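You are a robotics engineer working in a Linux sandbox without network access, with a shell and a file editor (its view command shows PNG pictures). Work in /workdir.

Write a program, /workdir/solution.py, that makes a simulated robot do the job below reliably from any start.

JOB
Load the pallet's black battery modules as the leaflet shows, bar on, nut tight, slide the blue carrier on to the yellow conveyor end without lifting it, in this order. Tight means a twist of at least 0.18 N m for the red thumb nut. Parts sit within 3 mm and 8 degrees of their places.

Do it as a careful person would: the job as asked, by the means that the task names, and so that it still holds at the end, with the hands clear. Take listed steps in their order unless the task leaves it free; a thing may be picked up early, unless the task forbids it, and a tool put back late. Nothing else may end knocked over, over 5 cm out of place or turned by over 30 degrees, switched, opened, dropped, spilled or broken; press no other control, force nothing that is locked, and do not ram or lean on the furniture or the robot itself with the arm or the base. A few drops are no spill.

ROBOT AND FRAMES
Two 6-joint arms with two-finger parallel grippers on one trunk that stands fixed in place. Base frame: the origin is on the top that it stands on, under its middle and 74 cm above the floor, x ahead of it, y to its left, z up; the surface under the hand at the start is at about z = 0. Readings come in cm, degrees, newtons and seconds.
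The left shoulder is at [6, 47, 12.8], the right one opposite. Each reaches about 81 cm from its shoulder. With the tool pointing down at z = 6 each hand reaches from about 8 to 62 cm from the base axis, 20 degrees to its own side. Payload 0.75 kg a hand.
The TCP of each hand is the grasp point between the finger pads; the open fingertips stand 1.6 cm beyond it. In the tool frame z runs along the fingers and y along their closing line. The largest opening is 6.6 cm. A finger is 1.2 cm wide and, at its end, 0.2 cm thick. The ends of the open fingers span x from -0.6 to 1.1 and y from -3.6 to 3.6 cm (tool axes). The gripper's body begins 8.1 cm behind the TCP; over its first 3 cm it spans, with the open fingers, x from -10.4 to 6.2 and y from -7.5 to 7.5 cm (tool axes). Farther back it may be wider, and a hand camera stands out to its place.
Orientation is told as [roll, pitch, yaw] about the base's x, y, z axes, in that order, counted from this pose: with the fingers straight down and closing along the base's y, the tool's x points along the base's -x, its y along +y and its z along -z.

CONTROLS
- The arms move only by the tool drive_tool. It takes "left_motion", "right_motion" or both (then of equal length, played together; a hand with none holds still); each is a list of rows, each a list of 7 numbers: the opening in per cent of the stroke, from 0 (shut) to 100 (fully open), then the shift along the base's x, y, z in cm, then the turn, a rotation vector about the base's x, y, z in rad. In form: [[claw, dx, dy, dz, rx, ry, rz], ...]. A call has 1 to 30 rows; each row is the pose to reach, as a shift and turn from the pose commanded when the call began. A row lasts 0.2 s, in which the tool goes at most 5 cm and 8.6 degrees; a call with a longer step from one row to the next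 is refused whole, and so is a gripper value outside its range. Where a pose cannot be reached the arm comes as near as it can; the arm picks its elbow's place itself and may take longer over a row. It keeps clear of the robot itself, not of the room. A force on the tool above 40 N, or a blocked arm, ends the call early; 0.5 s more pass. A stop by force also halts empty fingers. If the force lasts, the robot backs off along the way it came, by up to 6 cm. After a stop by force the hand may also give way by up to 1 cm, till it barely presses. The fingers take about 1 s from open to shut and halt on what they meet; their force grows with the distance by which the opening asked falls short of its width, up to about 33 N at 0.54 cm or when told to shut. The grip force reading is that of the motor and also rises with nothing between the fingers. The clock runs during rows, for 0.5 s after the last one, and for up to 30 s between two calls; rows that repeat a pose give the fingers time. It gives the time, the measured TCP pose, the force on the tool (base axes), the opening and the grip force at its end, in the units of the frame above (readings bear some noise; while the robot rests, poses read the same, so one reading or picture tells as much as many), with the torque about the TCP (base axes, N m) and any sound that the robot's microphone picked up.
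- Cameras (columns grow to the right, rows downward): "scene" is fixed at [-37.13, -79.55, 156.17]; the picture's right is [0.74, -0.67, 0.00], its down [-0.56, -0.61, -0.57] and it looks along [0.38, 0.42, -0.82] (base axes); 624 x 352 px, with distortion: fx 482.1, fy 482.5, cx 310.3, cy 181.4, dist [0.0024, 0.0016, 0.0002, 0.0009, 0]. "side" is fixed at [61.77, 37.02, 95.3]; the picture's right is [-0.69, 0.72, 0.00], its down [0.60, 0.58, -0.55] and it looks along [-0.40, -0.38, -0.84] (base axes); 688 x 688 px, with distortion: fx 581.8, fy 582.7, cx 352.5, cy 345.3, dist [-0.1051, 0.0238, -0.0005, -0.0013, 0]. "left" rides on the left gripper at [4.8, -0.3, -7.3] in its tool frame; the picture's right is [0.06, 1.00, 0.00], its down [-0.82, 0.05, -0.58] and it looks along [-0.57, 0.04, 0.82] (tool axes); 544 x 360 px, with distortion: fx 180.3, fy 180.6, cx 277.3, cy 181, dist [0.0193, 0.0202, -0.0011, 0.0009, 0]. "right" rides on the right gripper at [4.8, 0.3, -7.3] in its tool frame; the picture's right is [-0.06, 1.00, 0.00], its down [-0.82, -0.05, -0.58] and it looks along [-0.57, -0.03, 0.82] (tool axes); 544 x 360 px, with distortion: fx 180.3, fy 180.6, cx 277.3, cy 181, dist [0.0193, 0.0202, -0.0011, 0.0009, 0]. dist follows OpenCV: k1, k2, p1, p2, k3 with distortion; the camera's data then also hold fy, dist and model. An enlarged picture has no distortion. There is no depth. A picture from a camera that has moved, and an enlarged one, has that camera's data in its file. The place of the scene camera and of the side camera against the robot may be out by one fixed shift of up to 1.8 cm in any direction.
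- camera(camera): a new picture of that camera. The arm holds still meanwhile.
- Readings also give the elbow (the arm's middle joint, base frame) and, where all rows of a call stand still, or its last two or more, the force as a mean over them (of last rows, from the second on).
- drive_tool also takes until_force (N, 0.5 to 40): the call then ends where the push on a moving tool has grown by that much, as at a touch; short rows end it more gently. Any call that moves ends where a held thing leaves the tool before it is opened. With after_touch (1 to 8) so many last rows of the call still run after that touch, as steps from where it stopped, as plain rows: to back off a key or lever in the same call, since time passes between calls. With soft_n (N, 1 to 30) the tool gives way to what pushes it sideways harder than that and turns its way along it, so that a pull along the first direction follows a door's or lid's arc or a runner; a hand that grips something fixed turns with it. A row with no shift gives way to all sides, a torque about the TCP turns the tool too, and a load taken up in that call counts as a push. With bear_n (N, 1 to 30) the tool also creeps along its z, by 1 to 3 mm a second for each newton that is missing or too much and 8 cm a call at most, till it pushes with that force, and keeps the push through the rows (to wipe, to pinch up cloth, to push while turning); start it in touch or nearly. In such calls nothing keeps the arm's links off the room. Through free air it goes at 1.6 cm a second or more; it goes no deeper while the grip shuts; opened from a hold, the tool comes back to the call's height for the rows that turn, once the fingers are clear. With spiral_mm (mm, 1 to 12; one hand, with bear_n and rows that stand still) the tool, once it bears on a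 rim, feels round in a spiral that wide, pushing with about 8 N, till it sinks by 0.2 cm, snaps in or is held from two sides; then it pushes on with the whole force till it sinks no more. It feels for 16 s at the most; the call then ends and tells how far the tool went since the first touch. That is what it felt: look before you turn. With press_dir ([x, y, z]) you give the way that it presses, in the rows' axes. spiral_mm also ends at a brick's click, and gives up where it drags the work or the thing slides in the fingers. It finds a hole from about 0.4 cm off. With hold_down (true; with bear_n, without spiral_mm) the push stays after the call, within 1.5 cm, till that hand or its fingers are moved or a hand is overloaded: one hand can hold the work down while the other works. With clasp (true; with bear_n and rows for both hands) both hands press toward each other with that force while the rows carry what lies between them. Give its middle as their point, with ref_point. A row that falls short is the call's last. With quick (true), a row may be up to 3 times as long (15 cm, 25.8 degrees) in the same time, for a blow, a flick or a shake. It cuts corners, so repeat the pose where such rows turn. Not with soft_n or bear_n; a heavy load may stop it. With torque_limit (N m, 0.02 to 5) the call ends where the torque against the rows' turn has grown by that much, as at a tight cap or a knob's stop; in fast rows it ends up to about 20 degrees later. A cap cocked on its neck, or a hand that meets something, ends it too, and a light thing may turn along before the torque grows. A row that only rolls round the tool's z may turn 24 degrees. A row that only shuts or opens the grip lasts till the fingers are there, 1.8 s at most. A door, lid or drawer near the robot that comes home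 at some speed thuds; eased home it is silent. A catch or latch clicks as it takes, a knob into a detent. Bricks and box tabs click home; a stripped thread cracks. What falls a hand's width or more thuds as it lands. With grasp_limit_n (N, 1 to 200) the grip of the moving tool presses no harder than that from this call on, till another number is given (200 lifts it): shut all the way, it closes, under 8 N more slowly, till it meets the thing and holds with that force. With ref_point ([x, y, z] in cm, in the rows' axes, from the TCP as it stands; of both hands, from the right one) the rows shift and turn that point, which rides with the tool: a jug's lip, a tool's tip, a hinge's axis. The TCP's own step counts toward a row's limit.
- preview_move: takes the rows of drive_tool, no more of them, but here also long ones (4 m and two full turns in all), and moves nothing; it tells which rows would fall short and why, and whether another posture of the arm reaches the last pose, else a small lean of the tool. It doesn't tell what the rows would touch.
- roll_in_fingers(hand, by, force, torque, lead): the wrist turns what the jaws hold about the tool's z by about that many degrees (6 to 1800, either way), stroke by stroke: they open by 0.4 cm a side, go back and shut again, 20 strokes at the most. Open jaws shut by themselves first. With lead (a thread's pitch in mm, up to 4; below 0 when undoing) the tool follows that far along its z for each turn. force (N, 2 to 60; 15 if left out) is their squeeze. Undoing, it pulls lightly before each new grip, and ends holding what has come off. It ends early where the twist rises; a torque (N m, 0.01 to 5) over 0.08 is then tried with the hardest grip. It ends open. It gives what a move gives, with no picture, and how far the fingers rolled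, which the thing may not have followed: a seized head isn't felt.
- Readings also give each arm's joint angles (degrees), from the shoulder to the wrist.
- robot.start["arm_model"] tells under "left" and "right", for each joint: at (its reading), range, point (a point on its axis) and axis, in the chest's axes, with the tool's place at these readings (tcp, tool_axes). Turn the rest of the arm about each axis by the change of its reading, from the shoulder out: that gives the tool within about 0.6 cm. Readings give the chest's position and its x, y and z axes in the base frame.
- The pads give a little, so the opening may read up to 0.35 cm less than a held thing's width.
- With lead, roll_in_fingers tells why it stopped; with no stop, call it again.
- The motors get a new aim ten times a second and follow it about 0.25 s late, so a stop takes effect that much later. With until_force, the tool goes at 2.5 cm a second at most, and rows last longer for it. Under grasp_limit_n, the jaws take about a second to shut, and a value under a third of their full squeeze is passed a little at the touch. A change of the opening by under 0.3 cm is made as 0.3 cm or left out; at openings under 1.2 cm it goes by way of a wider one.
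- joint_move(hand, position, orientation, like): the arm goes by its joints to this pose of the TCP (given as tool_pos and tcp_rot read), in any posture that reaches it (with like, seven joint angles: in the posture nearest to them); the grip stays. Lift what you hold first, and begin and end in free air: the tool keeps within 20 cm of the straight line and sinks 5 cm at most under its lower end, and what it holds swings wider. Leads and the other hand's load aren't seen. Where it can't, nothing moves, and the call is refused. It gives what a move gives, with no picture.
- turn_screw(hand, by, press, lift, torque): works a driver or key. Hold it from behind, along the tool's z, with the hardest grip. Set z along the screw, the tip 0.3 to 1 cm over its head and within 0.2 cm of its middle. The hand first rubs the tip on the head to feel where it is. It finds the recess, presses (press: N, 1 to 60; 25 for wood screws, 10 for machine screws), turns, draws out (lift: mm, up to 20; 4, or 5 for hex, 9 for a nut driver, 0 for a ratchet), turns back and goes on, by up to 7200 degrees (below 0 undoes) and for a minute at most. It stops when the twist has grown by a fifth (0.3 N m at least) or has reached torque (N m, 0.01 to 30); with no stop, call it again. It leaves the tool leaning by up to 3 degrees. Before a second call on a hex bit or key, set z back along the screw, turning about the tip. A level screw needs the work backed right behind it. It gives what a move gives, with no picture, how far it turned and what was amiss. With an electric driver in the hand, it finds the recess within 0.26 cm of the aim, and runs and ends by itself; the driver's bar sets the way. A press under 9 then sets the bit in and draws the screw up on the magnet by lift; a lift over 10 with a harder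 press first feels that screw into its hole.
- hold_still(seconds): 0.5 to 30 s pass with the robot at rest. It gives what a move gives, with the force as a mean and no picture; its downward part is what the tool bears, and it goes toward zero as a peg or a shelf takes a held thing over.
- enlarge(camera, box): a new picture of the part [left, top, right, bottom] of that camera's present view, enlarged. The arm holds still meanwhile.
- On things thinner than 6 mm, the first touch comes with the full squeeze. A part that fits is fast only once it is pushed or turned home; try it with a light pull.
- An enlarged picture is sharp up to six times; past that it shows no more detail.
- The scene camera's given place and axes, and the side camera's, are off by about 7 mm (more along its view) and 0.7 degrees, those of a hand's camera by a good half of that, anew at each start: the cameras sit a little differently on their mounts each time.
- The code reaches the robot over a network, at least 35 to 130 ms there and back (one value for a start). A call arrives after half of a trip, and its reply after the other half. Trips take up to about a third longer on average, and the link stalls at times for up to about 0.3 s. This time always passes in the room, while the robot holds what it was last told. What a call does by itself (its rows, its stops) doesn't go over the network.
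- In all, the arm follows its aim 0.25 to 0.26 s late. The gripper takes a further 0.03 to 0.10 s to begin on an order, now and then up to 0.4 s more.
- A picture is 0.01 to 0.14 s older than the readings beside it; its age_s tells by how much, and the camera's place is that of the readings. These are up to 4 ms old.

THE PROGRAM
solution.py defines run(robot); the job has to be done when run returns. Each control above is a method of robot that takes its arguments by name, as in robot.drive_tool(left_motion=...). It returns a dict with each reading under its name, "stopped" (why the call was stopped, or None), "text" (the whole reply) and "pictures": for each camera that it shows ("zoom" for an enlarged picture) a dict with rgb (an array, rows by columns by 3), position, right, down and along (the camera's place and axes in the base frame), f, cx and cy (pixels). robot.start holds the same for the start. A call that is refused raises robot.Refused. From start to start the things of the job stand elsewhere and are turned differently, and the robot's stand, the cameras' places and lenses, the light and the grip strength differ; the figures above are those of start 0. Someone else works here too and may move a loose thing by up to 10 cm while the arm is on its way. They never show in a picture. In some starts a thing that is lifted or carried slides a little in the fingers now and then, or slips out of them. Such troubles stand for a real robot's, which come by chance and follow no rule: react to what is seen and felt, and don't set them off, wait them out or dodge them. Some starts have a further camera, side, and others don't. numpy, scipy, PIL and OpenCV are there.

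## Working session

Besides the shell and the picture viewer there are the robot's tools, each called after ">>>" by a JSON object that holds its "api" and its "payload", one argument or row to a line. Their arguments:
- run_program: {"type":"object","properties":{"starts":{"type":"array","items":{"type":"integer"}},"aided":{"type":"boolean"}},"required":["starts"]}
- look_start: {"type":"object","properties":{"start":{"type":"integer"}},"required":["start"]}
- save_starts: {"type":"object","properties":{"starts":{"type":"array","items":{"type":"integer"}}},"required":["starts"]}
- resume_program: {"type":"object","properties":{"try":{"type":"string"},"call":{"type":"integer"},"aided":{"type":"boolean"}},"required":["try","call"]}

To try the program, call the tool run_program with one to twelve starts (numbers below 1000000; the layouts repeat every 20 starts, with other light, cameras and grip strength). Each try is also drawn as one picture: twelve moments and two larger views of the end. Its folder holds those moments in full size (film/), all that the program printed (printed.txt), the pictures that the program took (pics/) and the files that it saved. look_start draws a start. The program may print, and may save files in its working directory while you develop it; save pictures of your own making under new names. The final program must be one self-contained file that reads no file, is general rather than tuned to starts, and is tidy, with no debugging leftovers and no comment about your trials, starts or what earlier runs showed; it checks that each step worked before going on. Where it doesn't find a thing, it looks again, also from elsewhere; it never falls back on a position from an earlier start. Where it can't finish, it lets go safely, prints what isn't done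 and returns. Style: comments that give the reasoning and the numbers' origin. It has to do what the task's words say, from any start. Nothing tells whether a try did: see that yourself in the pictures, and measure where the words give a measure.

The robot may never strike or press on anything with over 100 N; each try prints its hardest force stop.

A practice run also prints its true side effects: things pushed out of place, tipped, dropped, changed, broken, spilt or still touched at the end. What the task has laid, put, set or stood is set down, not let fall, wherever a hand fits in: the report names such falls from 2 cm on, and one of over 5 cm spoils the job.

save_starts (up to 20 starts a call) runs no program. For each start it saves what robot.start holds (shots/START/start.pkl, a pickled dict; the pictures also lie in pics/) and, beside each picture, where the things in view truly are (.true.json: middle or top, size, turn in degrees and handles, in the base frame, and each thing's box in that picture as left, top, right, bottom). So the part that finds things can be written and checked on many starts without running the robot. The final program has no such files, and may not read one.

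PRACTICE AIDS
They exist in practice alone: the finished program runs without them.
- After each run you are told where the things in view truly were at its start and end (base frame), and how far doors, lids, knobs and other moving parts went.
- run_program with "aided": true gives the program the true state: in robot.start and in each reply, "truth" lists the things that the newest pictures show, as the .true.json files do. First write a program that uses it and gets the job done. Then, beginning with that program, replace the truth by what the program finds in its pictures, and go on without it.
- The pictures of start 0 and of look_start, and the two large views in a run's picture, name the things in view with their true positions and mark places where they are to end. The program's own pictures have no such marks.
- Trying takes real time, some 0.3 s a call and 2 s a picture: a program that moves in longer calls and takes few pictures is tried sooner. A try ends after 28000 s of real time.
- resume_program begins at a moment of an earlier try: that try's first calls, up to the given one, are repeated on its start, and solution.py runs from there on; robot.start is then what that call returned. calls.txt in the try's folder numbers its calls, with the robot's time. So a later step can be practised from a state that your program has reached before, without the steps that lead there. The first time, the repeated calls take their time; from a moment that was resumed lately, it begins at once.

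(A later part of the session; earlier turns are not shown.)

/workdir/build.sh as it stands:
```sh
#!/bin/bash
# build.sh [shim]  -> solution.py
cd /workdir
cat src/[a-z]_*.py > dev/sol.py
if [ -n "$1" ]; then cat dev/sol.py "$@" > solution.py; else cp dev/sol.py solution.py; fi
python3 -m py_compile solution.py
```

>>> {"api": "resume_program", "payload": {
  "try": "024_start104",
  "call": 246,
  "aided": true
}}

```text
start 104: the program ran to its end; ended at 632 s after 166 calls; force stops 0; side effects: none; picture: runs/027_start104/film.png
truly, at the start (base frame, cm): compact battery module middle [23.0, 31.3, 8.3], turned -84.0 degrees; compact battery module middle [25.7, 25.1, 8.3], turned -36.0 degrees; compact battery module middle [28.0, 18.7, 8.3], turned -103.0 degrees; compact battery module middle [30.6, 12.4, 8.3], turned -71.0 degrees; compact battery module middle [14.7, 27.8, 8.3], turned -53.0 degrees; compact battery module middle [17.2, 21.5, 8.3], turned -63.0 degrees; compact battery module middle [20.0, 15.4, 8.3], turned -85.0 degrees; compact battery module middle [22.6, 9.0, 8.3], turned -95.0 degrees; hold-down bar middle [48.4, -36.6, 5.5], turned -93.0 degrees; red thumb nut middle [47.4, -53.0, 5.7], turned -93.0 degrees; blue carrier middle [32.5, -15.2, 10.4], turned -90.0 degrees; shallow cardboard tray middle [22.8, 20.2, 5.0], turned -67.0 degrees; quarter pallet middle [22.8, 20.2, 1.8], turned -67.0 degrees; conveyor roller middle [32.5, -29.3, 3.0], turned to 0.0 degrees (shut 0.0, open 360.0); conveyor roller middle [32.5, -34.3, 3.0], turned to 0.0 degrees (shut 0.0, open 360.0); conveyor roller middle [32.5, -39.4, 3.0], turned to 0.0 degrees (shut 0.0, open 360.0)
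truly, at the end (base frame, cm): compact battery module middle [28.3, -5.2, 9.7], turned -90.0 degrees; compact battery module middle [28.4, -18.4, 9.7], turned -89.0 degrees; compact battery module middle [36.4, -11.7, 9.7], turned -90.0 degrees; compact battery module middle [36.3, -18.4, 9.7], turned -90.0 degrees; compact battery module middle [28.4, -11.7, 9.7], turned -90.0 degrees; compact battery module middle [28.4, -25.0, 9.7], turned -90.0 degrees; compact battery module middle [36.3, -5.2, 9.7], turned -90.0 degrees; compact battery module middle [36.3, -25.0, 9.7], turned -90.0 degrees; hold-down bar middle [32.3, -15.1, 14.5], turned -90.0 degrees; red thumb nut middle [32.3, -15.1, 15.7], turned -140.0 degrees; blue carrier middle [32.3, -15.1, 10.4], turned -90.0 degrees; conveyor roller middle [32.5, -39.4, 3.0], turned to 0.0 degrees (shut 0.0, open 360.0); conveyor roller middle [32.5, -44.4, 3.0], turned to 0.0 degrees (shut 0.0, open 360.0); conveyor roller middle [32.5, -34.3, 3.0], turned to 0.0 degrees (shut 0.0, open 360.0); conveyor roller middle [32.5, -49.5, 3.0], turned to 0.0 degrees (shut 0.0, open 360.0); conveyor roller middle [32.5, -29.3, 3.0], turned to 0.0 degrees (shut 0.0, open 360.0)
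truly, parts that move: conveyor roller turns from 0 (shut) to 360 (open) degrees: 0 at the start, 0 to 0 on the way, 0 at the end; conveyor roller turns from 0 (shut) to 360 (open) degrees: 0 at the start, 0 to 0 on the way, 0 at the end; conveyor roller turns from 0 (shut) to 360 (open) degrees: 0 at the start, 0 to 0 on the way, 0 at the end; conveyor roller turns from 0 (shut) to 360 (open) degrees: 0 at the start, 0 to 0 on the way, 0 at the end; conveyor roller turns from 0 (shut) to 360 (open) degrees: 0 at the start, 0 to 0 on the way, 0 at the end; conveyor roller turns from 0 (shut) to 360 (open) degrees: 0 at the start, 0 to 0 on the way, 0 at the end; conveyor roller turns from 0 (shut) to 360 (open) degrees: 0 at the start, 0 to 0 on the way, 0 at the end
moved bar [([56.9, -34.6, 0.5], -79.0, 0)]
The bar: it is no longer where it was.
moved nut [([54.5, -57.0, 0.7], -94.0, 0)]
The nut: it is no longer where it was.
The nut is down on the bar, and tight with 0.30 N m.
```

```bash
cd /workdir; ./build.sh dev/shim.py
```

```text
(no output)
```

>>> {"api": "run_program", "payload": {
  "starts": [106,107,108,109,110,111,112]
}}

```text
start 106: the program ran to its end; ended at 538 s after 369 calls; force stops 0; side effects: none; picture: runs/028_start106/film.png
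truly, at the start (base frame, cm): compact battery module middle [37.7, 46.6, 8.3], turned -110.0 degrees; compact battery module middle [37.4, 39.8, 8.3], turned -62.0 degrees; compact battery module middle [36.7, 33.1, 8.3], turned -129.0 degrees; compact battery module middle [36.2, 26.3, 8.3], turned -97.0 degrees; compact battery module middle [28.7, 47.1, 8.3], turned -79.0 degrees; compact battery module middle [28.2, 40.3, 8.3], turned -89.0 degrees; compact battery module middle [28.0, 33.6, 8.3], turned -111.0 degrees; compact battery module middle [27.6, 26.7, 8.3], turned -121.0 degrees; hold-down bar middle [48.6, -13.5, 5.5], turned -99.0 degrees; red thumb nut middle [46.1, -29.8, 5.7], turned -99.0 degrees; blue carrier middle [32.5, 4.8, 10.4], turned -90.0 degrees; shallow cardboard tray middle [32.6, 36.7, 5.0], turned -93.0 degrees; quarter pallet middle [32.6, 36.7, 1.8], turned -93.0 degrees; conveyor roller middle [32.5, -39.6, 3.0], turned to 0.0 degrees (shut 0.0, open 360.0); conveyor roller middle [32.5, -34.5, 3.0], turned to 0.0 degrees (shut 0.0, open 360.0); conveyor roller middle [32.5, -29.5, 3.0], turned to 0.0 degrees (shut 0.0, open 360.0)
truly, at the end (base frame, cm): compact battery module middle [28.4, 14.6, 9.7], turned -90.0 degrees; compact battery module middle [28.6, 1.4, 9.7], turned -89.0 degrees; compact battery module middle [36.6, 8.0, 9.7], turned -90.0 degrees; compact battery module middle [36.6, -5.2, 9.7], turned -89.0 degrees; compact battery module middle [28.5, 8.1, 9.7], turned -89.0 degrees; compact battery module middle [28.5, -5.2, 9.7], turned -90.0 degrees; compact battery module middle [36.6, 14.6, 9.7], turned -90.0 degrees; compact battery module middle [36.5, 1.5, 9.7], turned -90.0 degrees; hold-down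 bar middle [32.5, 4.7, 14.5], turned -90.0 degrees; red thumb nut middle [32.5, 4.7, 15.7], turned -140.0 degrees; blue carrier middle [32.5, 4.7, 10.4], turned -90.0 degrees; shallow cardboard tray middle [32.6, 36.7, 5.0], turned -93.0 degrees; conveyor roller middle [32.5, -39.6, 3.0], turned to 0.0 degrees (shut 0.0, open 360.0); conveyor roller middle [32.5, -34.5, 3.0], turned to 0.0 degrees (shut 0.0, open 360.0); quarter pallet middle [32.6, 36.7, 1.8], turned -93.0 degrees; conveyor roller middle [32.5, -29.5, 3.0], turned to 0.0 degrees (shut 0.0, open 360.0)
truly, parts that move: conveyor roller turns from 0 (shut) to 360 (open) degrees: 0 at the start, 0 to 0 on the way, 0 at the end; conveyor roller turns from 0 (shut) to 360 (open) degrees: 0 at the start, 0 to 0 on the way, 0 at the end; conveyor roller turns from 0 (shut) to 360 (open) degrees: 0 at the start, 0 to 0 on the way, 0 at the end; conveyor roller turns from 0 (shut) to 360 (open) degrees: 0 at the start, 0 to 0 on the way, 0 at the end; conveyor roller turns from 0 (shut) to 360 (open) degrees: 0 at the start, 0 to 0 on the way, 0 at the end; conveyor roller turns from 0 (shut) to 360 (open) degrees: 0 at the start, 0 to 0 on the way, 0 at the end; conveyor roller turns from 0 (shut) to 360 (open) degrees: 0 at the start, 0 to 0 on the way, 0 at the end; conveyor roller turns from 0 (shut) to 360 (open) degrees: -0 at the start, -0 to 25 on the way, 25 at the end
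Calibrated on 10 pictures, with a misfit of 1.5 sigma.
The module: it slipped out of the fingers.
The bar: the hand was held up on its way.
The nut is down on the bar, and tight with 0.28 N m.
Stopped: something is in the hand's way. Not done: sliding the carrier.

start 107: the program ran to its end; ended at 603 s after 381 calls; force stops 0; side effects: none; picture: runs/028_start107/film.png
truly, at the start (base frame, cm): compact battery module middle [22.7, 33.3, 8.3], turned -93.0 degrees; compact battery module middle [24.4, 26.8, 8.3], turned -44.0 degrees; compact battery module middle [25.8, 20.2, 8.3], turned -112.0 degrees; compact battery module middle [27.4, 13.5, 8.3], turned -79.0 degrees; compact battery module middle [14.0, 31.1, 8.3], turned -62.0 degrees; compact battery module middle [15.5, 24.5, 8.3], turned -71.0 degrees; compact battery module middle [17.3, 18.0, 8.3], turned -93.0 degrees; compact battery module middle [19.0, 11.4, 8.3], turned -103.0 degrees; hold-down bar middle [41.7, -24.6, 5.5], turned -90.0 degrees; red thumb nut middle [41.8, -41.1, 5.7], turned -90.0 degrees; blue carrier middle [27.5, -10.2, 10.4], turned -90.0 degrees; shallow cardboard tray middle [20.8, 22.4, 5.0], turned -76.0 degrees; conveyor roller middle [27.5, -24.3, 3.0], turned to 0.0 degrees (shut 0.0, open 360.0); quarter pallet middle [20.8, 22.4, 1.8], turned -76.0 degrees; conveyor roller middle [27.5, -29.3, 3.0], turned to 0.0 degrees (shut 0.0, open 360.0); loading leaflet middle [62.7, -13.5, 13.3], turned -100.0 degrees
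truly, at the end (base frame, cm): compact battery module middle [23.4, -33.6, 9.7], turned -90.0 degrees; compact battery module middle [23.4, -46.9, 9.7], turned -90.0 degrees; compact battery module middle [31.3, -40.3, 9.7], turned -91.0 degrees; compact battery module middle [31.4, -46.8, 9.7], turned -90.0 degrees; compact battery module middle [23.3, -40.3, 9.7], turned -89.0 degrees; compact battery module middle [23.4, -53.5, 9.7], turned -89.0 degrees; compact battery module middle [31.4, -33.8, 9.7], turned -90.0 degrees; compact battery module middle [31.4, -53.6, 9.7], turned -89.0 degrees; hold-down bar middle [27.4, -43.6, 14.5], turned -90.0 degrees; red thumb nut middle [27.4, -43.6, 15.7], turned -130.0 degrees; blue carrier middle [27.4, -43.6, 10.4], turned -90.0 degrees; conveyor roller middle [27.5, -39.4, 3.0], turned to 790.5 degrees (shut 0.0, open 360.0); conveyor roller middle [27.5, -44.5, 3.0], turned to 559.7 degrees (shut 0.0, open 360.0); conveyor roller middle [27.5, -34.4, 3.0], turned to 1023.1 degrees (shut 0.0, open 360.0); conveyor roller middle [27.5, -49.5, 3.0], turned to 328.5 degrees (shut 0.0, open 360.0); conveyor roller middle [27.5, -29.3, 3.0], turned to 1203.9 degrees (shut 0.0, open 360.0)
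truly, parts that move: conveyor roller turns from 0 (shut) to 360 (open) degrees: 0 at the start, 0 to 3.3 on the way, 1.1 at the end; conveyor roller turns from 0 (shut) to 360 (open) degrees: 0 at the start, 0 to 1203.9 on the way, 1203.9 at the end; conveyor roller turns from 0 (shut) to 360 (open) degrees: 0 at the start, 0 to 790.6 on the way, 790.5 at the end; conveyor roller turns from 0 (shut) to 360 (open) degrees: 0 at the start, 0 to 559.8 on the way, 559.7 at the end; conveyor roller turns from 0 (shut) to 360 (open) degrees: 0 at the start, 0 to 1023.1 on the way, 1023.1 at the end; conveyor roller turns from 0 (shut) to 360 (open) degrees: 0 at the start, 0 to 328.6 on the way, 328.5 at the end; conveyor roller turns from 0 (shut) to 360 (open) degrees: -0 at the start, -0 to 12.7 on the way, 12.7 at the end; conveyor roller turns from 0 (shut) to 360 (open) degrees: -1.8 at the start, -9.3 to 4.6 on the way, 4.6 at the end
Calibrated on 10 pictures, with a misfit of 0.9 sigma.
The nut is down on the bar, and tight with 0.28 N m.
The carrier stands on the yellow end, against the stop.

start 108: the program ran to its end; ended at 846 s after 633 calls; force stops 0; side effects: none; picture: runs/028_start108/film.png
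truly, at the start (base frame, cm): compact battery module middle [35.4, 30.2, 8.3], turned -121.0 degrees; compact battery module middle [33.9, 23.6, 8.3], turned -72.0 degrees; compact battery module middle [31.9, 17.2, 8.3], turned -140.0 degrees; compact battery module middle [30.2, 10.5, 8.3], turned -108.0 degrees; compact battery module middle [26.7, 32.4, 8.3], turned -90.0 degrees; compact battery module middle [25.0, 25.9, 8.3], turned -99.0 degrees; compact battery module middle [23.5, 19.3, 8.3], turned -121.0 degrees; compact battery module middle [21.8, 12.6, 8.3], turned -132.0 degrees; hold-down bar middle [48.8, -42.1, 5.5], turned -93.0 degrees; red thumb nut middle [48.0, -58.6, 5.7], turned -93.0 degrees; blue carrier middle [32.5, -15.2, 10.4], turned -90.0 degrees; shallow cardboard tray middle [28.6, 21.5, 5.0], turned -104.0 degrees; conveyor roller middle [32.5, -29.3, 3.0], turned to 0.0 degrees (shut 0.0, open 360.0); quarter pallet middle [28.6, 21.5, 1.8], turned -104.0 degrees; conveyor roller middle [32.5, -34.3, 3.0], turned to 0.0 degrees (shut 0.0, open 360.0); conveyor roller middle [32.5, -39.4, 3.0], turned to 0.0 degrees (shut 0.0, open 360.0)
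truly, at the end (base frame, cm): compact battery module middle [28.4, -11.7, 9.7], turned -90.0 degrees; compact battery module middle [28.4, -24.9, 9.7], turned -90.0 degrees; compact battery module middle [36.4, -11.8, 9.7], turned -87.0 degrees; compact battery module middle [36.4, -25.0, 9.7], turned -90.0 degrees; compact battery module middle [28.4, -5.2, 9.7], turned -90.0 degrees; compact battery module middle [28.3, -18.3, 9.7], turned -90.0 degrees; compact battery module middle [36.5, -5.2, 9.7], turned -90.0 degrees; compact battery module middle [36.4, -18.3, 9.7], turned -90.0 degrees; hold-down bar middle [32.4, -15.1, 14.5], turned -92.0 degrees; red thumb nut middle [32.4, -15.1, 15.7], turned -129.0 degrees; blue carrier middle [32.4, -15.1, 10.4], turned -90.0 degrees; conveyor roller middle [32.5, -39.4, 3.0], turned to 0.0 degrees (shut 0.0, open 360.0); conveyor roller middle [32.5, -44.4, 3.0], turned to 0.0 degrees (shut 0.0, open 360.0); conveyor roller middle [32.5, -34.3, 3.0], turned to 0.0 degrees (shut 0.0, open 360.0); conveyor roller middle [32.5, -49.5, 3.0], turned to 0.0 degrees (shut 0.0, open 360.0); conveyor roller middle [32.5, -29.3, 3.0], turned to 0.0 degrees (shut 0.0, open 360.0)
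truly, parts that move: conveyor roller turns from 0 (shut) to 360 (open) degrees: 0 at the start, 0 to 0 on the way, 0 at the end; conveyor roller turns from 0 (shut) to 360 (open) degrees: 0 at the start, 0 to 0 on the way, 0 at the end; conveyor roller turns from 0 (shut) to 360 (open) degrees: 0 at the start, 0 to 0 on the way, 0 at the end; conveyor roller turns from 0 (shut) to 360 (open) degrees: 0 at the start, 0 to 0 on the way, 0 at the end; conveyor roller turns from 0 (shut) to 360 (open) degrees: 0 at the start, 0 to 0 on the way, 0 at the end; conveyor roller turns from 0 (shut) to 360 (open) degrees: -0 at the start, -0 to 17.1 on the way, 17.1 at the end; conveyor roller turns from 0 (shut) to 360 (open) degrees: 3.2 at the start, -9.1 to 5.1 on the way, 5.1 at the end; conveyor roller turns from 0 (shut) to 360 (open) degrees: 9.3 at the start, -3 to 11.2 on the way, 11.2 at the end
Calibrated on 10 pictures, with a misfit of 1.4 sigma.
The nut is down on the bar, and tight with 0.30 N m.
Stopped: something is in the hand's way. Not done: sliding the carrier.

start 109: the program ran to its end; ended at 578 s after 387 calls; force stops 0; side effects: none; picture: runs/028_start109/film.png
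truly, at the start (base frame, cm): compact battery module middle [34.7, 47.2, 8.3], turned -110.0 degrees; compact battery module middle [34.4, 40.4, 8.3], turned -61.0 degrees; compact battery module middle [33.8, 33.7, 8.3], turned -129.0 degrees; compact battery module middle [33.4, 26.9, 8.3], turned -96.0 degrees; compact battery module middle [25.7, 47.6, 8.3], turned -79.0 degrees; compact battery module middle [25.3, 40.9, 8.3], turned -88.0 degrees; compact battery module middle [25.1, 34.1, 8.3], turned -110.0 degrees; compact battery module middle [24.8, 27.2, 8.3], turned -120.0 degrees; hold-down bar middle [41.8, -18.4, 5.5], turned -80.0 degrees; red thumb nut middle [44.6, -34.7, 5.7], turned -80.0 degrees; blue carrier middle [27.5, -0.2, 10.4], turned -90.0 degrees; conveyor roller middle [27.5, -44.6, 3.0], turned to 0.0 degrees (shut 0.0, open 360.0); conveyor roller middle [27.5, -39.5, 3.0], turned to 0.0 degrees (shut 0.0, open 360.0); conveyor roller middle [27.5, -34.5, 3.0], turned to 0.0 degrees (shut 0.0, open 360.0); shallow cardboard tray middle [29.7, 37.2, 5.0], turned -93.0 degrees; conveyor roller middle [27.5, -29.4, 3.0], turned to 0.0 degrees (shut 0.0, open 360.0)
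truly, at the end (base frame, cm): compact battery module middle [23.5, -23.7, 9.7], turned -91.0 degrees; compact battery module middle [23.4, -36.9, 9.7], turned -91.0 degrees; compact battery module middle [31.4, -30.3, 9.7], turned -90.0 degrees; compact battery module middle [31.4, -43.5, 9.7], turned -90.0 degrees; compact battery module middle [23.4, -30.3, 9.7], turned -90.0 degrees; compact battery module middle [23.4, -43.6, 9.7], turned -90.0 degrees; compact battery module middle [31.4, -23.7, 9.7], turned -90.0 degrees; compact battery module middle [31.4, -36.9, 9.7], turned -90.0 degrees; hold-down bar middle [27.4, -33.6, 14.5], turned -88.0 degrees; red thumb nut middle [27.4, -33.6, 15.7], turned -119.0 degrees; blue carrier middle [27.4, -33.6, 10.4], turned -90.0 degrees; shallow cardboard tray middle [29.7, 37.2, 5.0], turned -93.0 degrees; conveyor roller middle [27.5, -39.5, 3.0], turned to 331.1 degrees (shut 0.0, open 360.0); conveyor roller middle [27.5, -44.6, 3.0], turned to 100.9 degrees (shut 0.0, open 360.0); conveyor roller middle [27.5, -34.5, 3.0], turned to 562.5 degrees (shut 0.0, open 360.0); quarter pallet middle [29.7, 37.2, 1.8], turned -93.0 degrees
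truly, parts that move: conveyor roller turns from 0 (shut) to 360 (open) degrees: 0 at the start, 0 to 100.9 on the way, 100.9 at the end; conveyor roller turns from 0 (shut) to 360 (open) degrees: 0 at the start, 0 to 331.1 on the way, 331.1 at the end; conveyor roller turns from 0 (shut) to 360 (open) degrees: 0 at the start, 0 to 562.6 on the way, 562.5 at the end; conveyor roller turns from 0 (shut) to 360 (open) degrees: 0 at the start, 0 to 793.6 on the way, 793.5 at the end; conveyor roller turns from 0 (shut) to 360 (open) degrees: 0 at the start, 0 to 1024.1 on the way, 1024.1 at the end; conveyor roller turns from 0 (shut) to 360 (open) degrees: 0 at the start, -0.6 to 4.7 on the way, 0.1 at the end; conveyor roller turns from 0 (shut) to 360 (open) degrees: 0 at the start, 0 to 0 on the way, 0 at the end; conveyor roller turns from 0 (shut) to 360 (open) degrees: 14.4 at the start, 14.4 to 47 on the way, 47 at the end
Calibrated on 10 pictures, with a misfit of 1.4 sigma.
The module: it slipped out of the fingers.
The module: it is no longer where it was.
The nut is down on the bar, and tight with 0.27 N m.
The carrier stands on the yellow end, against the stop.

start 110: the program ran to its end; ended at 518 s after 346 calls; force stops 0; side effects: none; picture: runs/028_start110/film.png
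truly, at the start (base frame, cm): compact battery module middle [39.1, 49.8, 8.3], turned -111.0 degrees; compact battery module middle [38.7, 43.1, 8.3], turned -62.0 degrees; compact battery module middle [38.0, 36.4, 8.3], turned -130.0 degrees; compact battery module middle [37.4, 29.5, 8.3], turned -97.0 degrees; compact battery module middle [30.2, 50.4, 8.3], turned -80.0 degrees; compact battery module middle [29.6, 43.7, 8.3], turned -89.0 degrees; compact battery module middle [29.3, 36.9, 8.3], turned -111.0 degrees; compact battery module middle [28.8, 30.1, 8.3], turned -121.0 degrees; hold-down bar middle [46.3, -7.7, 5.5], turned -84.0 degrees; red thumb nut middle [48.0, -24.1, 5.7], turned -84.0 degrees; blue carrier middle [32.5, 4.8, 10.4], turned -90.0 degrees; shallow cardboard tray middle [33.9, 40.0, 5.0], turned -94.0 degrees; quarter pallet middle [33.9, 40.0, 1.8], turned -94.0 degrees; conveyor roller middle [32.5, -39.6, 3.0], turned to 0.0 degrees (shut 0.0, open 360.0); conveyor roller middle [32.5, -34.5, 3.0], turned to 0.0 degrees (shut 0.0, open 360.0); conveyor roller middle [32.5, -29.5, 3.0], turned to 0.0 degrees (shut 0.0, open 360.0)
truly, at the end (base frame, cm): compact battery module middle [28.4, -18.8, 9.7], turned -91.0 degrees; compact battery module middle [28.4, -31.8, 9.7], turned -90.0 degrees; compact battery module middle [36.4, -25.3, 9.7], turned -90.0 degrees; compact battery module middle [36.3, -38.5, 9.7], turned -90.0 degrees; compact battery module middle [28.5, -25.3, 9.7], turned -90.0 degrees; compact battery module middle [28.3, -38.5, 9.7], turned -89.0 degrees; compact battery module middle [36.3, -18.7, 9.7], turned -90.0 degrees; compact battery module middle [36.4, -32.0, 9.7], turned -90.0 degrees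; hold-down bar middle [32.3, -28.6, 14.5], turned -90.0 degrees; red thumb nut middle [32.4, -28.6, 15.7], turned -127.0 degrees; blue carrier middle [32.4, -28.6, 10.4], turned -90.0 degrees; shallow cardboard tray middle [33.9, 40.0, 5.0], turned -94.0 degrees; conveyor roller middle [32.5, -39.6, 3.0], turned to 100.1 degrees (shut 0.0, open 360.0); conveyor roller middle [32.5, -34.5, 3.0], turned to 332.1 degrees (shut 0.0, open 360.0); quarter pallet middle [33.9, 40.0, 1.8], turned -94.0 degrees; conveyor roller middle [32.5, -29.5, 3.0], turned to 563.6 degrees (shut 0.0, open 360.0)
truly, parts that move: conveyor roller turns from 0 (shut) to 360 (open) degrees: 0 at the start, 0 to 100.2 on the way, 100.1 at the end; conveyor roller turns from 0 (shut) to 360 (open) degrees: 0 at the start, 0 to 332.2 on the way, 332.1 at the end; conveyor roller turns from 0 (shut) to 360 (open) degrees: 0 at the start, 0 to 563.6 on the way, 563.6 at the end; conveyor roller turns from 0 (shut) to 360 (open) degrees: 0 at the start, 0 to 794 on the way, 794 at the end; conveyor roller turns from 0 (shut) to 360 (open) degrees: 0 at the start, 0 to 1024.5 on the way, 1024.5 at the end; conveyor roller turns from 0 (shut) to 360 (open) degrees: 0 at the start, -1.9 to 0 on the way, -1.9 at the end; conveyor roller turns from 0 (shut) to 360 (open) degrees: 0 at the start, 0 to 0 on the way, 0 at the end; conveyor roller turns from 0 (shut) to 360 (open) degrees: -0 at the start, -0 to 50.8 on the way, 50.8 at the end
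Calibrated on 10 pictures, with a misfit of 0.9 sigma.
The nut is down on the bar, and tight with 0.26 N m.
The carrier stands on the yellow end, against the stop.

start 111: the program ran to its end; ended at 493 s after 336 calls; force stops 0; side effects: none; picture: runs/028_start111/film.png
truly, at the start (base frame, cm): compact battery module middle [38.9, 46.0, 8.3], turned -115.0 degrees; compact battery module middle [38.0, 39.3, 8.3], turned -67.0 degrees; compact battery module middle [36.7, 32.7, 8.3], turned -134.0 degrees; compact battery module middle [35.7, 25.9, 8.3], turned -102.0 degrees; compact battery module middle [30.0, 47.3, 8.3], turned -84.0 degrees; compact battery module middle [28.9, 40.6, 8.3], turned -94.0 degrees; compact battery module middle [28.1, 33.9, 8.3], turned -116.0 degrees; compact battery module middle [27.1, 27.1, 8.3], turned -126.0 degrees; hold-down bar middle [40.2, -26.9, 5.5], turned -88.0 degrees; red thumb nut middle [40.9, -43.4, 5.7], turned -88.0 degrees; blue carrier middle [27.5, -0.2, 10.4], turned -90.0 degrees; shallow cardboard tray middle [33.0, 36.6, 5.0], turned -98.0 degrees; quarter pallet middle [33.0, 36.6, 1.8], turned -98.0 degrees; conveyor roller middle [27.5, -44.6, 3.0], turned to 0.0 degrees (shut 0.0, open 360.0); conveyor roller middle [27.5, -39.5, 3.0], turned to 0.0 degrees (shut 0.0, open 360.0); conveyor roller middle [27.5, -34.5, 3.0], turned to 0.0 degrees (shut 0.0, open 360.0)
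truly, at the end (base frame, cm): compact battery module middle [23.3, -23.7, 9.7], turned -91.0 degrees; compact battery module middle [23.4, -36.9, 9.7], turned -88.0 degrees; compact battery module middle [31.3, -30.3, 9.7], turned -90.0 degrees; compact battery module middle [31.3, -43.6, 9.7], turned -91.0 degrees; compact battery module middle [23.3, -30.4, 9.7], turned -91.0 degrees; compact battery module middle [23.3, -43.6, 9.7], turned -90.0 degrees; compact battery module middle [31.3, -23.7, 9.7], turned -90.0 degrees; compact battery module middle [31.4, -36.9, 9.7], turned -89.0 degrees; hold-down bar middle [27.3, -33.7, 14.5], turned -90.0 degrees; red thumb nut middle [27.4, -33.6, 15.7], turned -124.0 degrees; blue carrier middle [27.4, -33.6, 10.4], turned -90.0 degrees; conveyor roller middle [27.5, -39.5, 3.0], turned to 329.8 degrees (shut 0.0, open 360.0); conveyor roller middle [27.5, -44.6, 3.0], turned to 98.4 degrees (shut 0.0, open 360.0); conveyor roller middle [27.5, -34.5, 3.0], turned to 558.3 degrees (shut 0.0, open 360.0); shallow cardboard tray middle [33.0, 36.6, 5.0], turned -98.0 degrees; conveyor roller middle [27.5, -29.4, 3.0], turned to 790.3 degrees (shut 0.0, open 360.0)
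truly, parts that move: conveyor roller turns from 0 (shut) to 360 (open) degrees: 0 at the start, 0 to 98.5 on the way, 98.4 at the end; conveyor roller turns from 0 (shut) to 360 (open) degrees: 0 at the start, 0 to 329.9 on the way, 329.8 at the end; conveyor roller turns from 0 (shut) to 360 (open) degrees: 0 at the start, 0 to 558.3 on the way, 558.3 at the end; conveyor roller turns from 0 (shut) to 360 (open) degrees: 0 at the start, 0 to 790.3 on the way, 790.3 at the end; conveyor roller turns from 0 (shut) to 360 (open) degrees: 0 at the start, 0 to 870.7 on the way, 870.7 at the end; conveyor roller turns from 0 (shut) to 360 (open) degrees: 0 at the start, -0.6 to 21.3 on the way, 21.3 at the end; conveyor roller turns from 0 (shut) to 360 (open) degrees: 0 at the start, 0 to 0 on the way, 0 at the end; conveyor roller turns from 0 (shut) to 360 (open) degrees: 16.2 at the start, 10.2 to 35.9 on the way, 35.9 at the end
Calibrated on 10 pictures, with a misfit of 0.7 sigma.
The nut is down on the bar, and tight with 0.24 N m.
The carrier stands on the yellow end, against the stop.

start 112: the program ran to its end; ended at 573 s after 385 calls; force stops 0; side effects: none; picture: runs/028_start112/film.png
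truly, at the start (base frame, cm): compact battery module middle [35.4, 36.0, 8.3], turned -98.0 degrees; compact battery module middle [36.4, 29.3, 8.3], turned -50.0 degrees; compact battery module middle [37.2, 22.6, 8.3], turned -117.0 degrees; compact battery module middle [38.1, 15.8, 8.3], turned -85.0 degrees; compact battery module middle [26.5, 34.7, 8.3], turned -67.0 degrees; compact battery module middle [27.4, 27.9, 8.3], turned -77.0 degrees; compact battery module middle [28.5, 21.3, 8.3], turned -99.0 degrees; compact battery module middle [29.6, 14.5, 8.3], turned -109.0 degrees; hold-down bar middle [49.8, -37.9, 5.5], turned -99.0 degrees; red thumb nut middle [47.2, -54.1, 5.7], turned -99.0 degrees; blue carrier middle [32.5, -10.2, 10.4], turned -90.0 degrees; shallow cardboard tray middle [32.4, 25.3, 5.0], turned -82.0 degrees; quarter pallet middle [32.4, 25.3, 1.8], turned -82.0 degrees; conveyor roller middle [32.5, -24.3, 3.0], turned to 0.0 degrees (shut 0.0, open 360.0); conveyor roller middle [32.5, -29.3, 3.0], turned to 0.0 degrees (shut 0.0, open 360.0); conveyor roller middle [32.5, -34.4, 3.0], turned to 0.0 degrees (shut 0.0, open 360.0)
truly, at the end (base frame, cm): compact battery module middle [28.5, -33.6, 9.7], turned -89.0 degrees; compact battery module middle [28.4, -46.8, 9.7], turned -90.0 degrees; compact battery module middle [36.5, -33.7, 9.7], turned -90.0 degrees; compact battery module middle [36.5, -46.8, 9.7], turned -90.0 degrees; compact battery module middle [28.5, -40.2, 9.7], turned -90.0 degrees; compact battery module middle [28.5, -53.6, 9.7], turned -90.0 degrees; compact battery module middle [36.5, -40.3, 9.7], turned -90.0 degrees; compact battery module middle [36.5, -53.4, 9.7], turned -90.0 degrees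; hold-down bar middle [32.5, -43.6, 14.5], turned -90.0 degrees; red thumb nut middle [32.4, -43.6, 15.7], turned -140.0 degrees; blue carrier middle [32.4, -43.6, 10.4], turned -90.0 degrees; conveyor roller middle [32.5, -39.4, 3.0], turned to 790.5 degrees (shut 0.0, open 360.0); conveyor roller middle [32.5, -44.5, 3.0], turned to 557.8 degrees (shut 0.0, open 360.0); conveyor roller middle [32.5, -34.4, 3.0], turned to 1021.9 degrees (shut 0.0, open 360.0); conveyor roller middle [32.5, -49.5, 3.0], turned to 330.8 degrees (shut 0.0, open 360.0); conveyor roller middle [32.5, -29.3, 3.0], turned to 1203.5 degrees (shut 0.0, open 360.0)
truly, parts that move: conveyor roller turns from 0 (shut) to 360 (open) degrees: 0 at the start, 0 to 0 on the way, 0 at the end; conveyor roller turns from 0 (shut) to 360 (open) degrees: 0 at the start, 0 to 1203.5 on the way, 1203.5 at the end; conveyor roller turns from 0 (shut) to 360 (open) degrees: 0 at the start, 0 to 1022 on the way, 1021.9 at the end; conveyor roller turns from 0 (shut) to 360 (open) degrees: 0 at the start, 0 to 790.5 on the way, 790.5 at the end; conveyor roller turns from 0 (shut) to 360 (open) degrees: 0 at the start, 0 to 557.8 on the way, 557.8 at the end; conveyor roller turns from 0 (shut) to 360 (open) degrees: 0 at the start, 0 to 330.8 on the way, 330.8 at the end; conveyor roller turns from 0 (shut) to 360 (open) degrees: -0 at the start, -0 to 38.8 on the way, 38.8 at the end; conveyor roller turns from 0 (shut) to 360 (open) degrees: -0 at the start, -8.5 to 19.5 on the way, 18 at the end
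Calibrated on 10 pictures, with a misfit of 0.8 sigma.
The module: it is no longer where it was.
The nut is down on the bar, and tight with 0.28 N m.
The carrier stands on the yellow end, against the stop.
```

```bash
cd /workdir; tail -22 runs/028_start106/log.txt | cut -c1-200; echo; tail -16 runs/028_start108/log.txt | cut -c1-200; echo; grep -B8 -A22 "PRINT The bar" runs/028_start106/log.txt | cut -c1-200
```

```text
[350] move l t=509 to [32.15  4.49 18.21] h-154.0 t0.9 err [0.01 0.02 0.28] 2.0deg F[-4.1  6.5 -1.9] w3.82
[351] see_nut 70/0.97 66/0.92 15/0.21 9/0.12 [32.43  4.56 16.47] h0.7 t0.0
[351] PRINT The nut is down on the bar, and tight with 0.28 N m.
[352] grip l 3.9 -> 3.82 f0.2
[353] move l t=512 to [32.17  4.5  22.5 ] h-152.0 t0.6 err [-0.06 -0.03  0.13] 0.2deg F[-3.6  6.6 -3.4] w3.82
[354] roll -98 t=514 wrist -0 F[-4.5  6.8 -3.5] T-0.01 w3.82
[355] move l t=515 to [32.28  4.56 22.64] h-54.6 t1.3 err [-0.01 -0.   -0.01] 0.4deg F[-3.8  6.9 -3. ] w3.82
[356] renew_command l unsure False slack [-0.    0.41  0.26  0.12 -0.2  -0.16]
[357] move l t=519 to [25. 41. 27.] h-0.0 t0.0 err [-0.02 -0.14 -0.04] 0.3deg F[ 2.6 -1.5  1.3] w3.82
[358] move r t=520 to [ 31.1  -29.47  30.33] h0.5 t0.0 err [ 0.22 -0.03 -0.39] 0.6deg F[-3.9 -2.6 -3. ] w6.6
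[359] find_end  [ 32.64 -28.74   7.05] h0.5 t0.0
[360] move r t=523 to [22.55 -1.42 32.71] h0.5 t24.0 err [ 0.22  0.15 -0.4 ] 0.5deg F[-1.  -8.2 -4.5] w6.6
[361] follow_nut 72/1.00 72/1.00 20/0.50 14/0.37 [32.69  4.02  7.05] h0.5 t0.0
[362] move r t=527 to [32.75 -2.58 17.83] h90.5 t0.0 err [ 0.17  0.04 -0.83] 0.8deg F[4.3 7.9 1.6] w6.6
[363] move r t=528 to [32.75 -2.58 15.83] h90.5 t0.0 err [ 0.04 -0.1   0.57] 0.5deg F[5.3 7.9 4. ] w6.6
[364] move r t=529 to [32.75 -2.58 15.83] h90.5 t0.0 err [ 0.04 -0.06  0.56] 0.8deg F[-1.  -4.2  6.8] w6.6
[365] move r t=530 to [32.75 -2.58 15.83] h90.5 t0.0 err [0.05 0.1  0.57] 0.9deg F[-4.9 -6.9  6.8] w6.6
[366] move r t=531 to [32.75 -2.58 15.83] h90.5 t0.0 err [0.05 0.1  0.56] 0.8deg F[ 3.5  4.5 22.1] w6.6
[366] PRINT Stopped: something is in the hand's way. Not done: sliding the carrier.
[367] grip l 4.7 -> 4.71 f0.1
[368] grip r 6.6 -> 6.6 f0.0
[369] move r t=538 to [ 25. -41.  27.] h-0.0 t0.0 err [ 0.05  0.03 -0.06] 0.3deg F[3.6 0.7 2. ] w6.6

[619] grip r 3.9 -> 3.81 f0.0
[620] move r t=823 to [ 31.51 -15.31  22.84] h154.2 t1.3 err [ 0.13  0.13 -0.05] 0.7deg F[ 0.1 -0.2 -3.1] w3.81
[621] roll 101 t=824 wrist 0 F[-1.5 -1.4 -1.7] T0.0 w3.81
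[622] move r t=826 to [ 31.46 -15.24  23.61] h54.4 t1.4 err [ 0.01 -0.03  0.2 ] 0.6deg F[-3.  -2.5 -1.9] w6.61
[623] renew_command r unsure False slack [-0.12 -0.51  0.45  0.12 -0.2   0.16]
[624] move r t=830 to [ 31.55 -49.69  30.21] h-0.1 t0.0 err [ 0.1   0.07 -0.29] 0.4deg F[-2.5  0.1 -2.4] w6.61
[625] find_end  [ 32.36 -48.91   7.05] h-0.1 t0.0
[626] move r t=833 to [ 33.49 -15.95  30.21] h-0.1 t0.0 err [ 0.05 -0.13 -0.28] 0.5deg F[-3.7 -3.9 -3.4] w6.61
[627] follow_nut 72/1.00 72/1.00 14/0.19 [ 32.03 -15.82   7.05] h-0.1 t0.0
[628] move r t=837 to [ 32.02 -22.42  17.83] h89.9 t0.0 err [-0.05 -0.14 -0.32] 0.5deg F[ 0.  -0.5  0.9] w6.61
[629] move r t=838 to [ 32.02 -22.42  15.83] h89.9 t0.0 err [0.06 0.17 0.44] 0.2deg F[ 1.  -0.3 17.2] w6.58
[630] move r t=839 to [ 32.02 -22.42  15.83] h89.9 t0.0 err [0.07 0.15 0.51] 1.3deg F[ 2.4  2.7 23.4] w6.58
[630] PRINT Stopped: something is in the hand's way. Not done: sliding the carrier.
[631] grip l 6.4 -> 6.4 f0.0
[632] grip r 6.6 -> 6.58 f0.0
[633] move r t=846 to [ 25.01 -41.    27.  ] h-0.0 t0.0 err [-0.27  0.08 -0.03] 0.1deg F[3.6 0.6 1.6] w6.61

[202] move l t=291 to [25. 41. 27.] h-0.0 t0.0 err [-0.2   0.02  0.1 ] 0.3deg F[ 3.5 -1.7  0.8] w6.55
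[203] move r t=293 to [ 33.71 -31.    32.  ] h30.0 t15.0 err [ 0.29 -0.16 -0.48] 0.8deg F[-2.6 -2.1 -3.7] w5.52
[205] move r t=295 to [ 40.47 -12.79  31.39] h-9.0 t12.0 err [ 0.08  0.1  -0.4 ] 1.0deg F[-4.7 -6.2 -4.5] w6.6
[206] note bar 40/0.22 50/0.75 50/0.75 8/0.32 44/0.75 44/0.73 1/0.06 44/0.90
        [ 48.45 -13.8    6.02] h-8.2 t0.0
[207] move r t=301 to [ 48.42 -13.97   9.65] h81.8 t18.0 err [ 0.2  -0.17 -0.53] 0.9deg F[0.9 1.  1.5] w5.91
[208] note bar 24/0.39 25/0.32 25/0.32 26/0.27 26/0.27 67/0.85 60/0.76 30/0.62
        [ 48.36 -12.87   6.12] h-8.0 t0.0
[209] PRINT The bar: the hand was held up on its way.
[210] grip r 5.9 -> 5.91 f0.8
[211] move r t=306 to [ 48.82 -12.88  19.99] h81.2 t20.0 err [-0.35 -0.26 -3.87] 3.5deg F[-3.4 -2.7 -2.1] w6.6
[212] renew_command r unsure False slack [-0.09 -0.77 -0.45  0.12  0.2   0.16]
[213] move r t=311 to [ 41.27 -13.36  31.39] h-0.0 t12.0 err [-0.02  0.09 -0.31] 0.6deg F[-4.7 -6.4 -4.5] w6.6
[214] note bar 43/0.24 66/0.37 66/0.37 67/0.37 66/0.37 55/0.48 55/0.49 63/0.35
        [ 48.07 -12.46   5.99] h-8.3 t0.0
[215] move r t=316 to [ 48.05 -12.64   9.62] h81.7 t18.0 err [-0.03 -0.17 -0.08] 0.4deg F[ 1.1 -0.2  2.4] w5.91
[216] note bar 23/0.37 25/0.33 24/0.32 25/0.26 25/0.26 25/0.26 24/0.25 70/0.89
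        [ 47.98 -11.61   6.14] h-8.1 t0.0
[217] move r t=319 to [ 47.95 -11.79   6.36] h81.9 t18.0 err [-0.03 -0.06 -0.09] 0.5deg F[1.5 0.3 2.4] w5.91
[218] grip r 4.1 -> 4.78 f26.9
[219] move r t=324 to [27.04  4.59 19.42] h90.8 t17.6 err [-0.1  -0.13 -0.1 ] 0.3deg F[-3.4 -7.3 -3.8] w4.76
[220] see_held bar 121/0.97 110/0.89 48/1.00 74/0.62 75/0.62 122/0.98 110/0.89 48/1.00 [27.12  4.77 19.24] h0.2 t0.1 inhand [-0.15 -0.24  0.14] d[ 0.05 -0.21 -0.06] [ 0.  -0.   0.1] 
[221] see_stud 48/1.00 True [32.3   4.7   7.05] h0.5 t0.0
[222] move r t=326 to [32.07  4.52 19.08] h90.9 t17.6 err [ 0.1  -0.19 -0.12] 0.1deg F[-4.9 -6.6 -3.9] w4.76
[223] move r t=327 to [32.07  4.52 18.28] h90.9 t17.6 err [0.01 0.13 0.03] 0.1deg F[-1.1 -1.4  0.1] w4.76
[224] move r t=328 to [32.07  4.52 18.28] h90.9 t17.6 err [-0.04  0.12  0.01] 0.2deg F[3.1 5.5 0.8] w4.76
[225] move r t=329 to [32.07  4.52 18.28] h90.9 t17.6 err [ 0.06  0.03 -0.34] 0.4deg F[4.3 8.  0.7] w4.76
[226] move r t=331 to [32.07  4.52 14.82] h90.9 t17.6 err [ 0.   -0.09  0.4 ] 0.7deg F[4.5 7.1 6.5] w4.76
[227] move r t=332 to [32.07  4.52 14.27] h90.9 t17.6 err [ 0.   -0.06  0.95] 0.9deg F[-1.2 -2.7  8.7] w4.76
[228] move r t=334 to [32.07  4.52 13.67] h90.9 t17.6 err [0.01 0.26 1.48] 2.0deg F[ 4.8  4.8 16.7] w4.76
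[229] see_held bar 121/0.97 104/0.84 40/0.83 84/0.69 71/0.59 121/0.97 104/0.84 41/0.85 [32.26  5.15 15.16] h0.6 t0.2 inhand [-0.23 -0.24  0.08] d[-0.09 -0.   -0.06] [-0.9  1.9  0.1] 
```

```bash
cd /workdir; grep -n "check_module\|find_again\|get_ready" runs/028_start108/log.txt | cut -c1-200; grep -A3 "get_ready" runs/028_start108/log.txt runs/028_start106/log.txt| cut -c1-200
```

```text
33:[ 32] get_ready [ 32.38 -15.43   7.05] h-0.1 t0.0
284:[243] find_again 206/0.80 155/0.66 157/0.72 [ 32.23 -16.03   7.05] h-0.1 t0.0
285:[243] check_module 72/1.00 72/1.00 23/0.39 72/1.00 72/1.00 0 True
286:[243] check_module 72/1.00 72/1.00 22/0.31 72/1.00 72/1.00 1 True
287:[243] check_module 72/1.00 72/1.00 25/0.35 72/1.00 72/1.00 2 True
288:[243] check_module 72/1.00 72/1.00 25/0.35 72/1.00 72/1.00 3 True
289:[243] check_module 72/1.00 72/1.00 21/0.29 72/1.00 72/1.00 4 True
290:[243] check_module 72/1.00 72/1.00 20/0.28 72/1.00 72/1.00 5 True
291:[243] check_module 72/1.00 72/1.00 25/0.35 72/1.00 72/1.00 6 True
292:[243] check_module 72/1.00 72/1.00 23/0.32 72/1.00 72/1.00 7 True
runs/028_start108/log.txt:[ 32] get_ready [ 32.38 -15.43   7.05] h-0.1 t0.0
runs/028_start108/log.txt-   [-0.81  0.02 -0.06  2.55  0.4   0.1 ] [-0.24  0.09  0.51] [ 0.53  0.18 -0.17]
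runs/028_start108/log.txt-   [-1.03 -0.54 -0.69  1.14  3.31 -1.  ] [0.42 0.23 0.28] [-0.23 -0.37 -0.86]
runs/028_start108/log.txt-[ 33] move l t=52 to [32.22 28.65 32.  ] h-35.0 t15.0 err [-0.13  0.09  0.06] 0.2deg F[ 2.4 -3.5  1.6] w6.61
--
runs/028_start106/log.txt:[ 31] get_ready [32.32  4.93  7.05] h0.4 t0.0
runs/028_start106/log.txt-   [-0.91 -0.24 -0.18  1.93  1.43  1.99] [-0.02  0.11 -0.41] [ 0.03 -0.49 -0.31]
runs/028_start106/log.txt-   [ 0.17 -1.64  1.12  0.62 -0.41  3.41] [-0.47  0.17  0.39] [ 0.07 -0.45 -1.12]
runs/028_start106/log.txt-[ 32] move r t=47 to [ 25. -41.  27.] h-0.0 t0.0 err [-0.    0.   -0.03] 0.1deg F[3.2 1.5 1.7] w6.6
```

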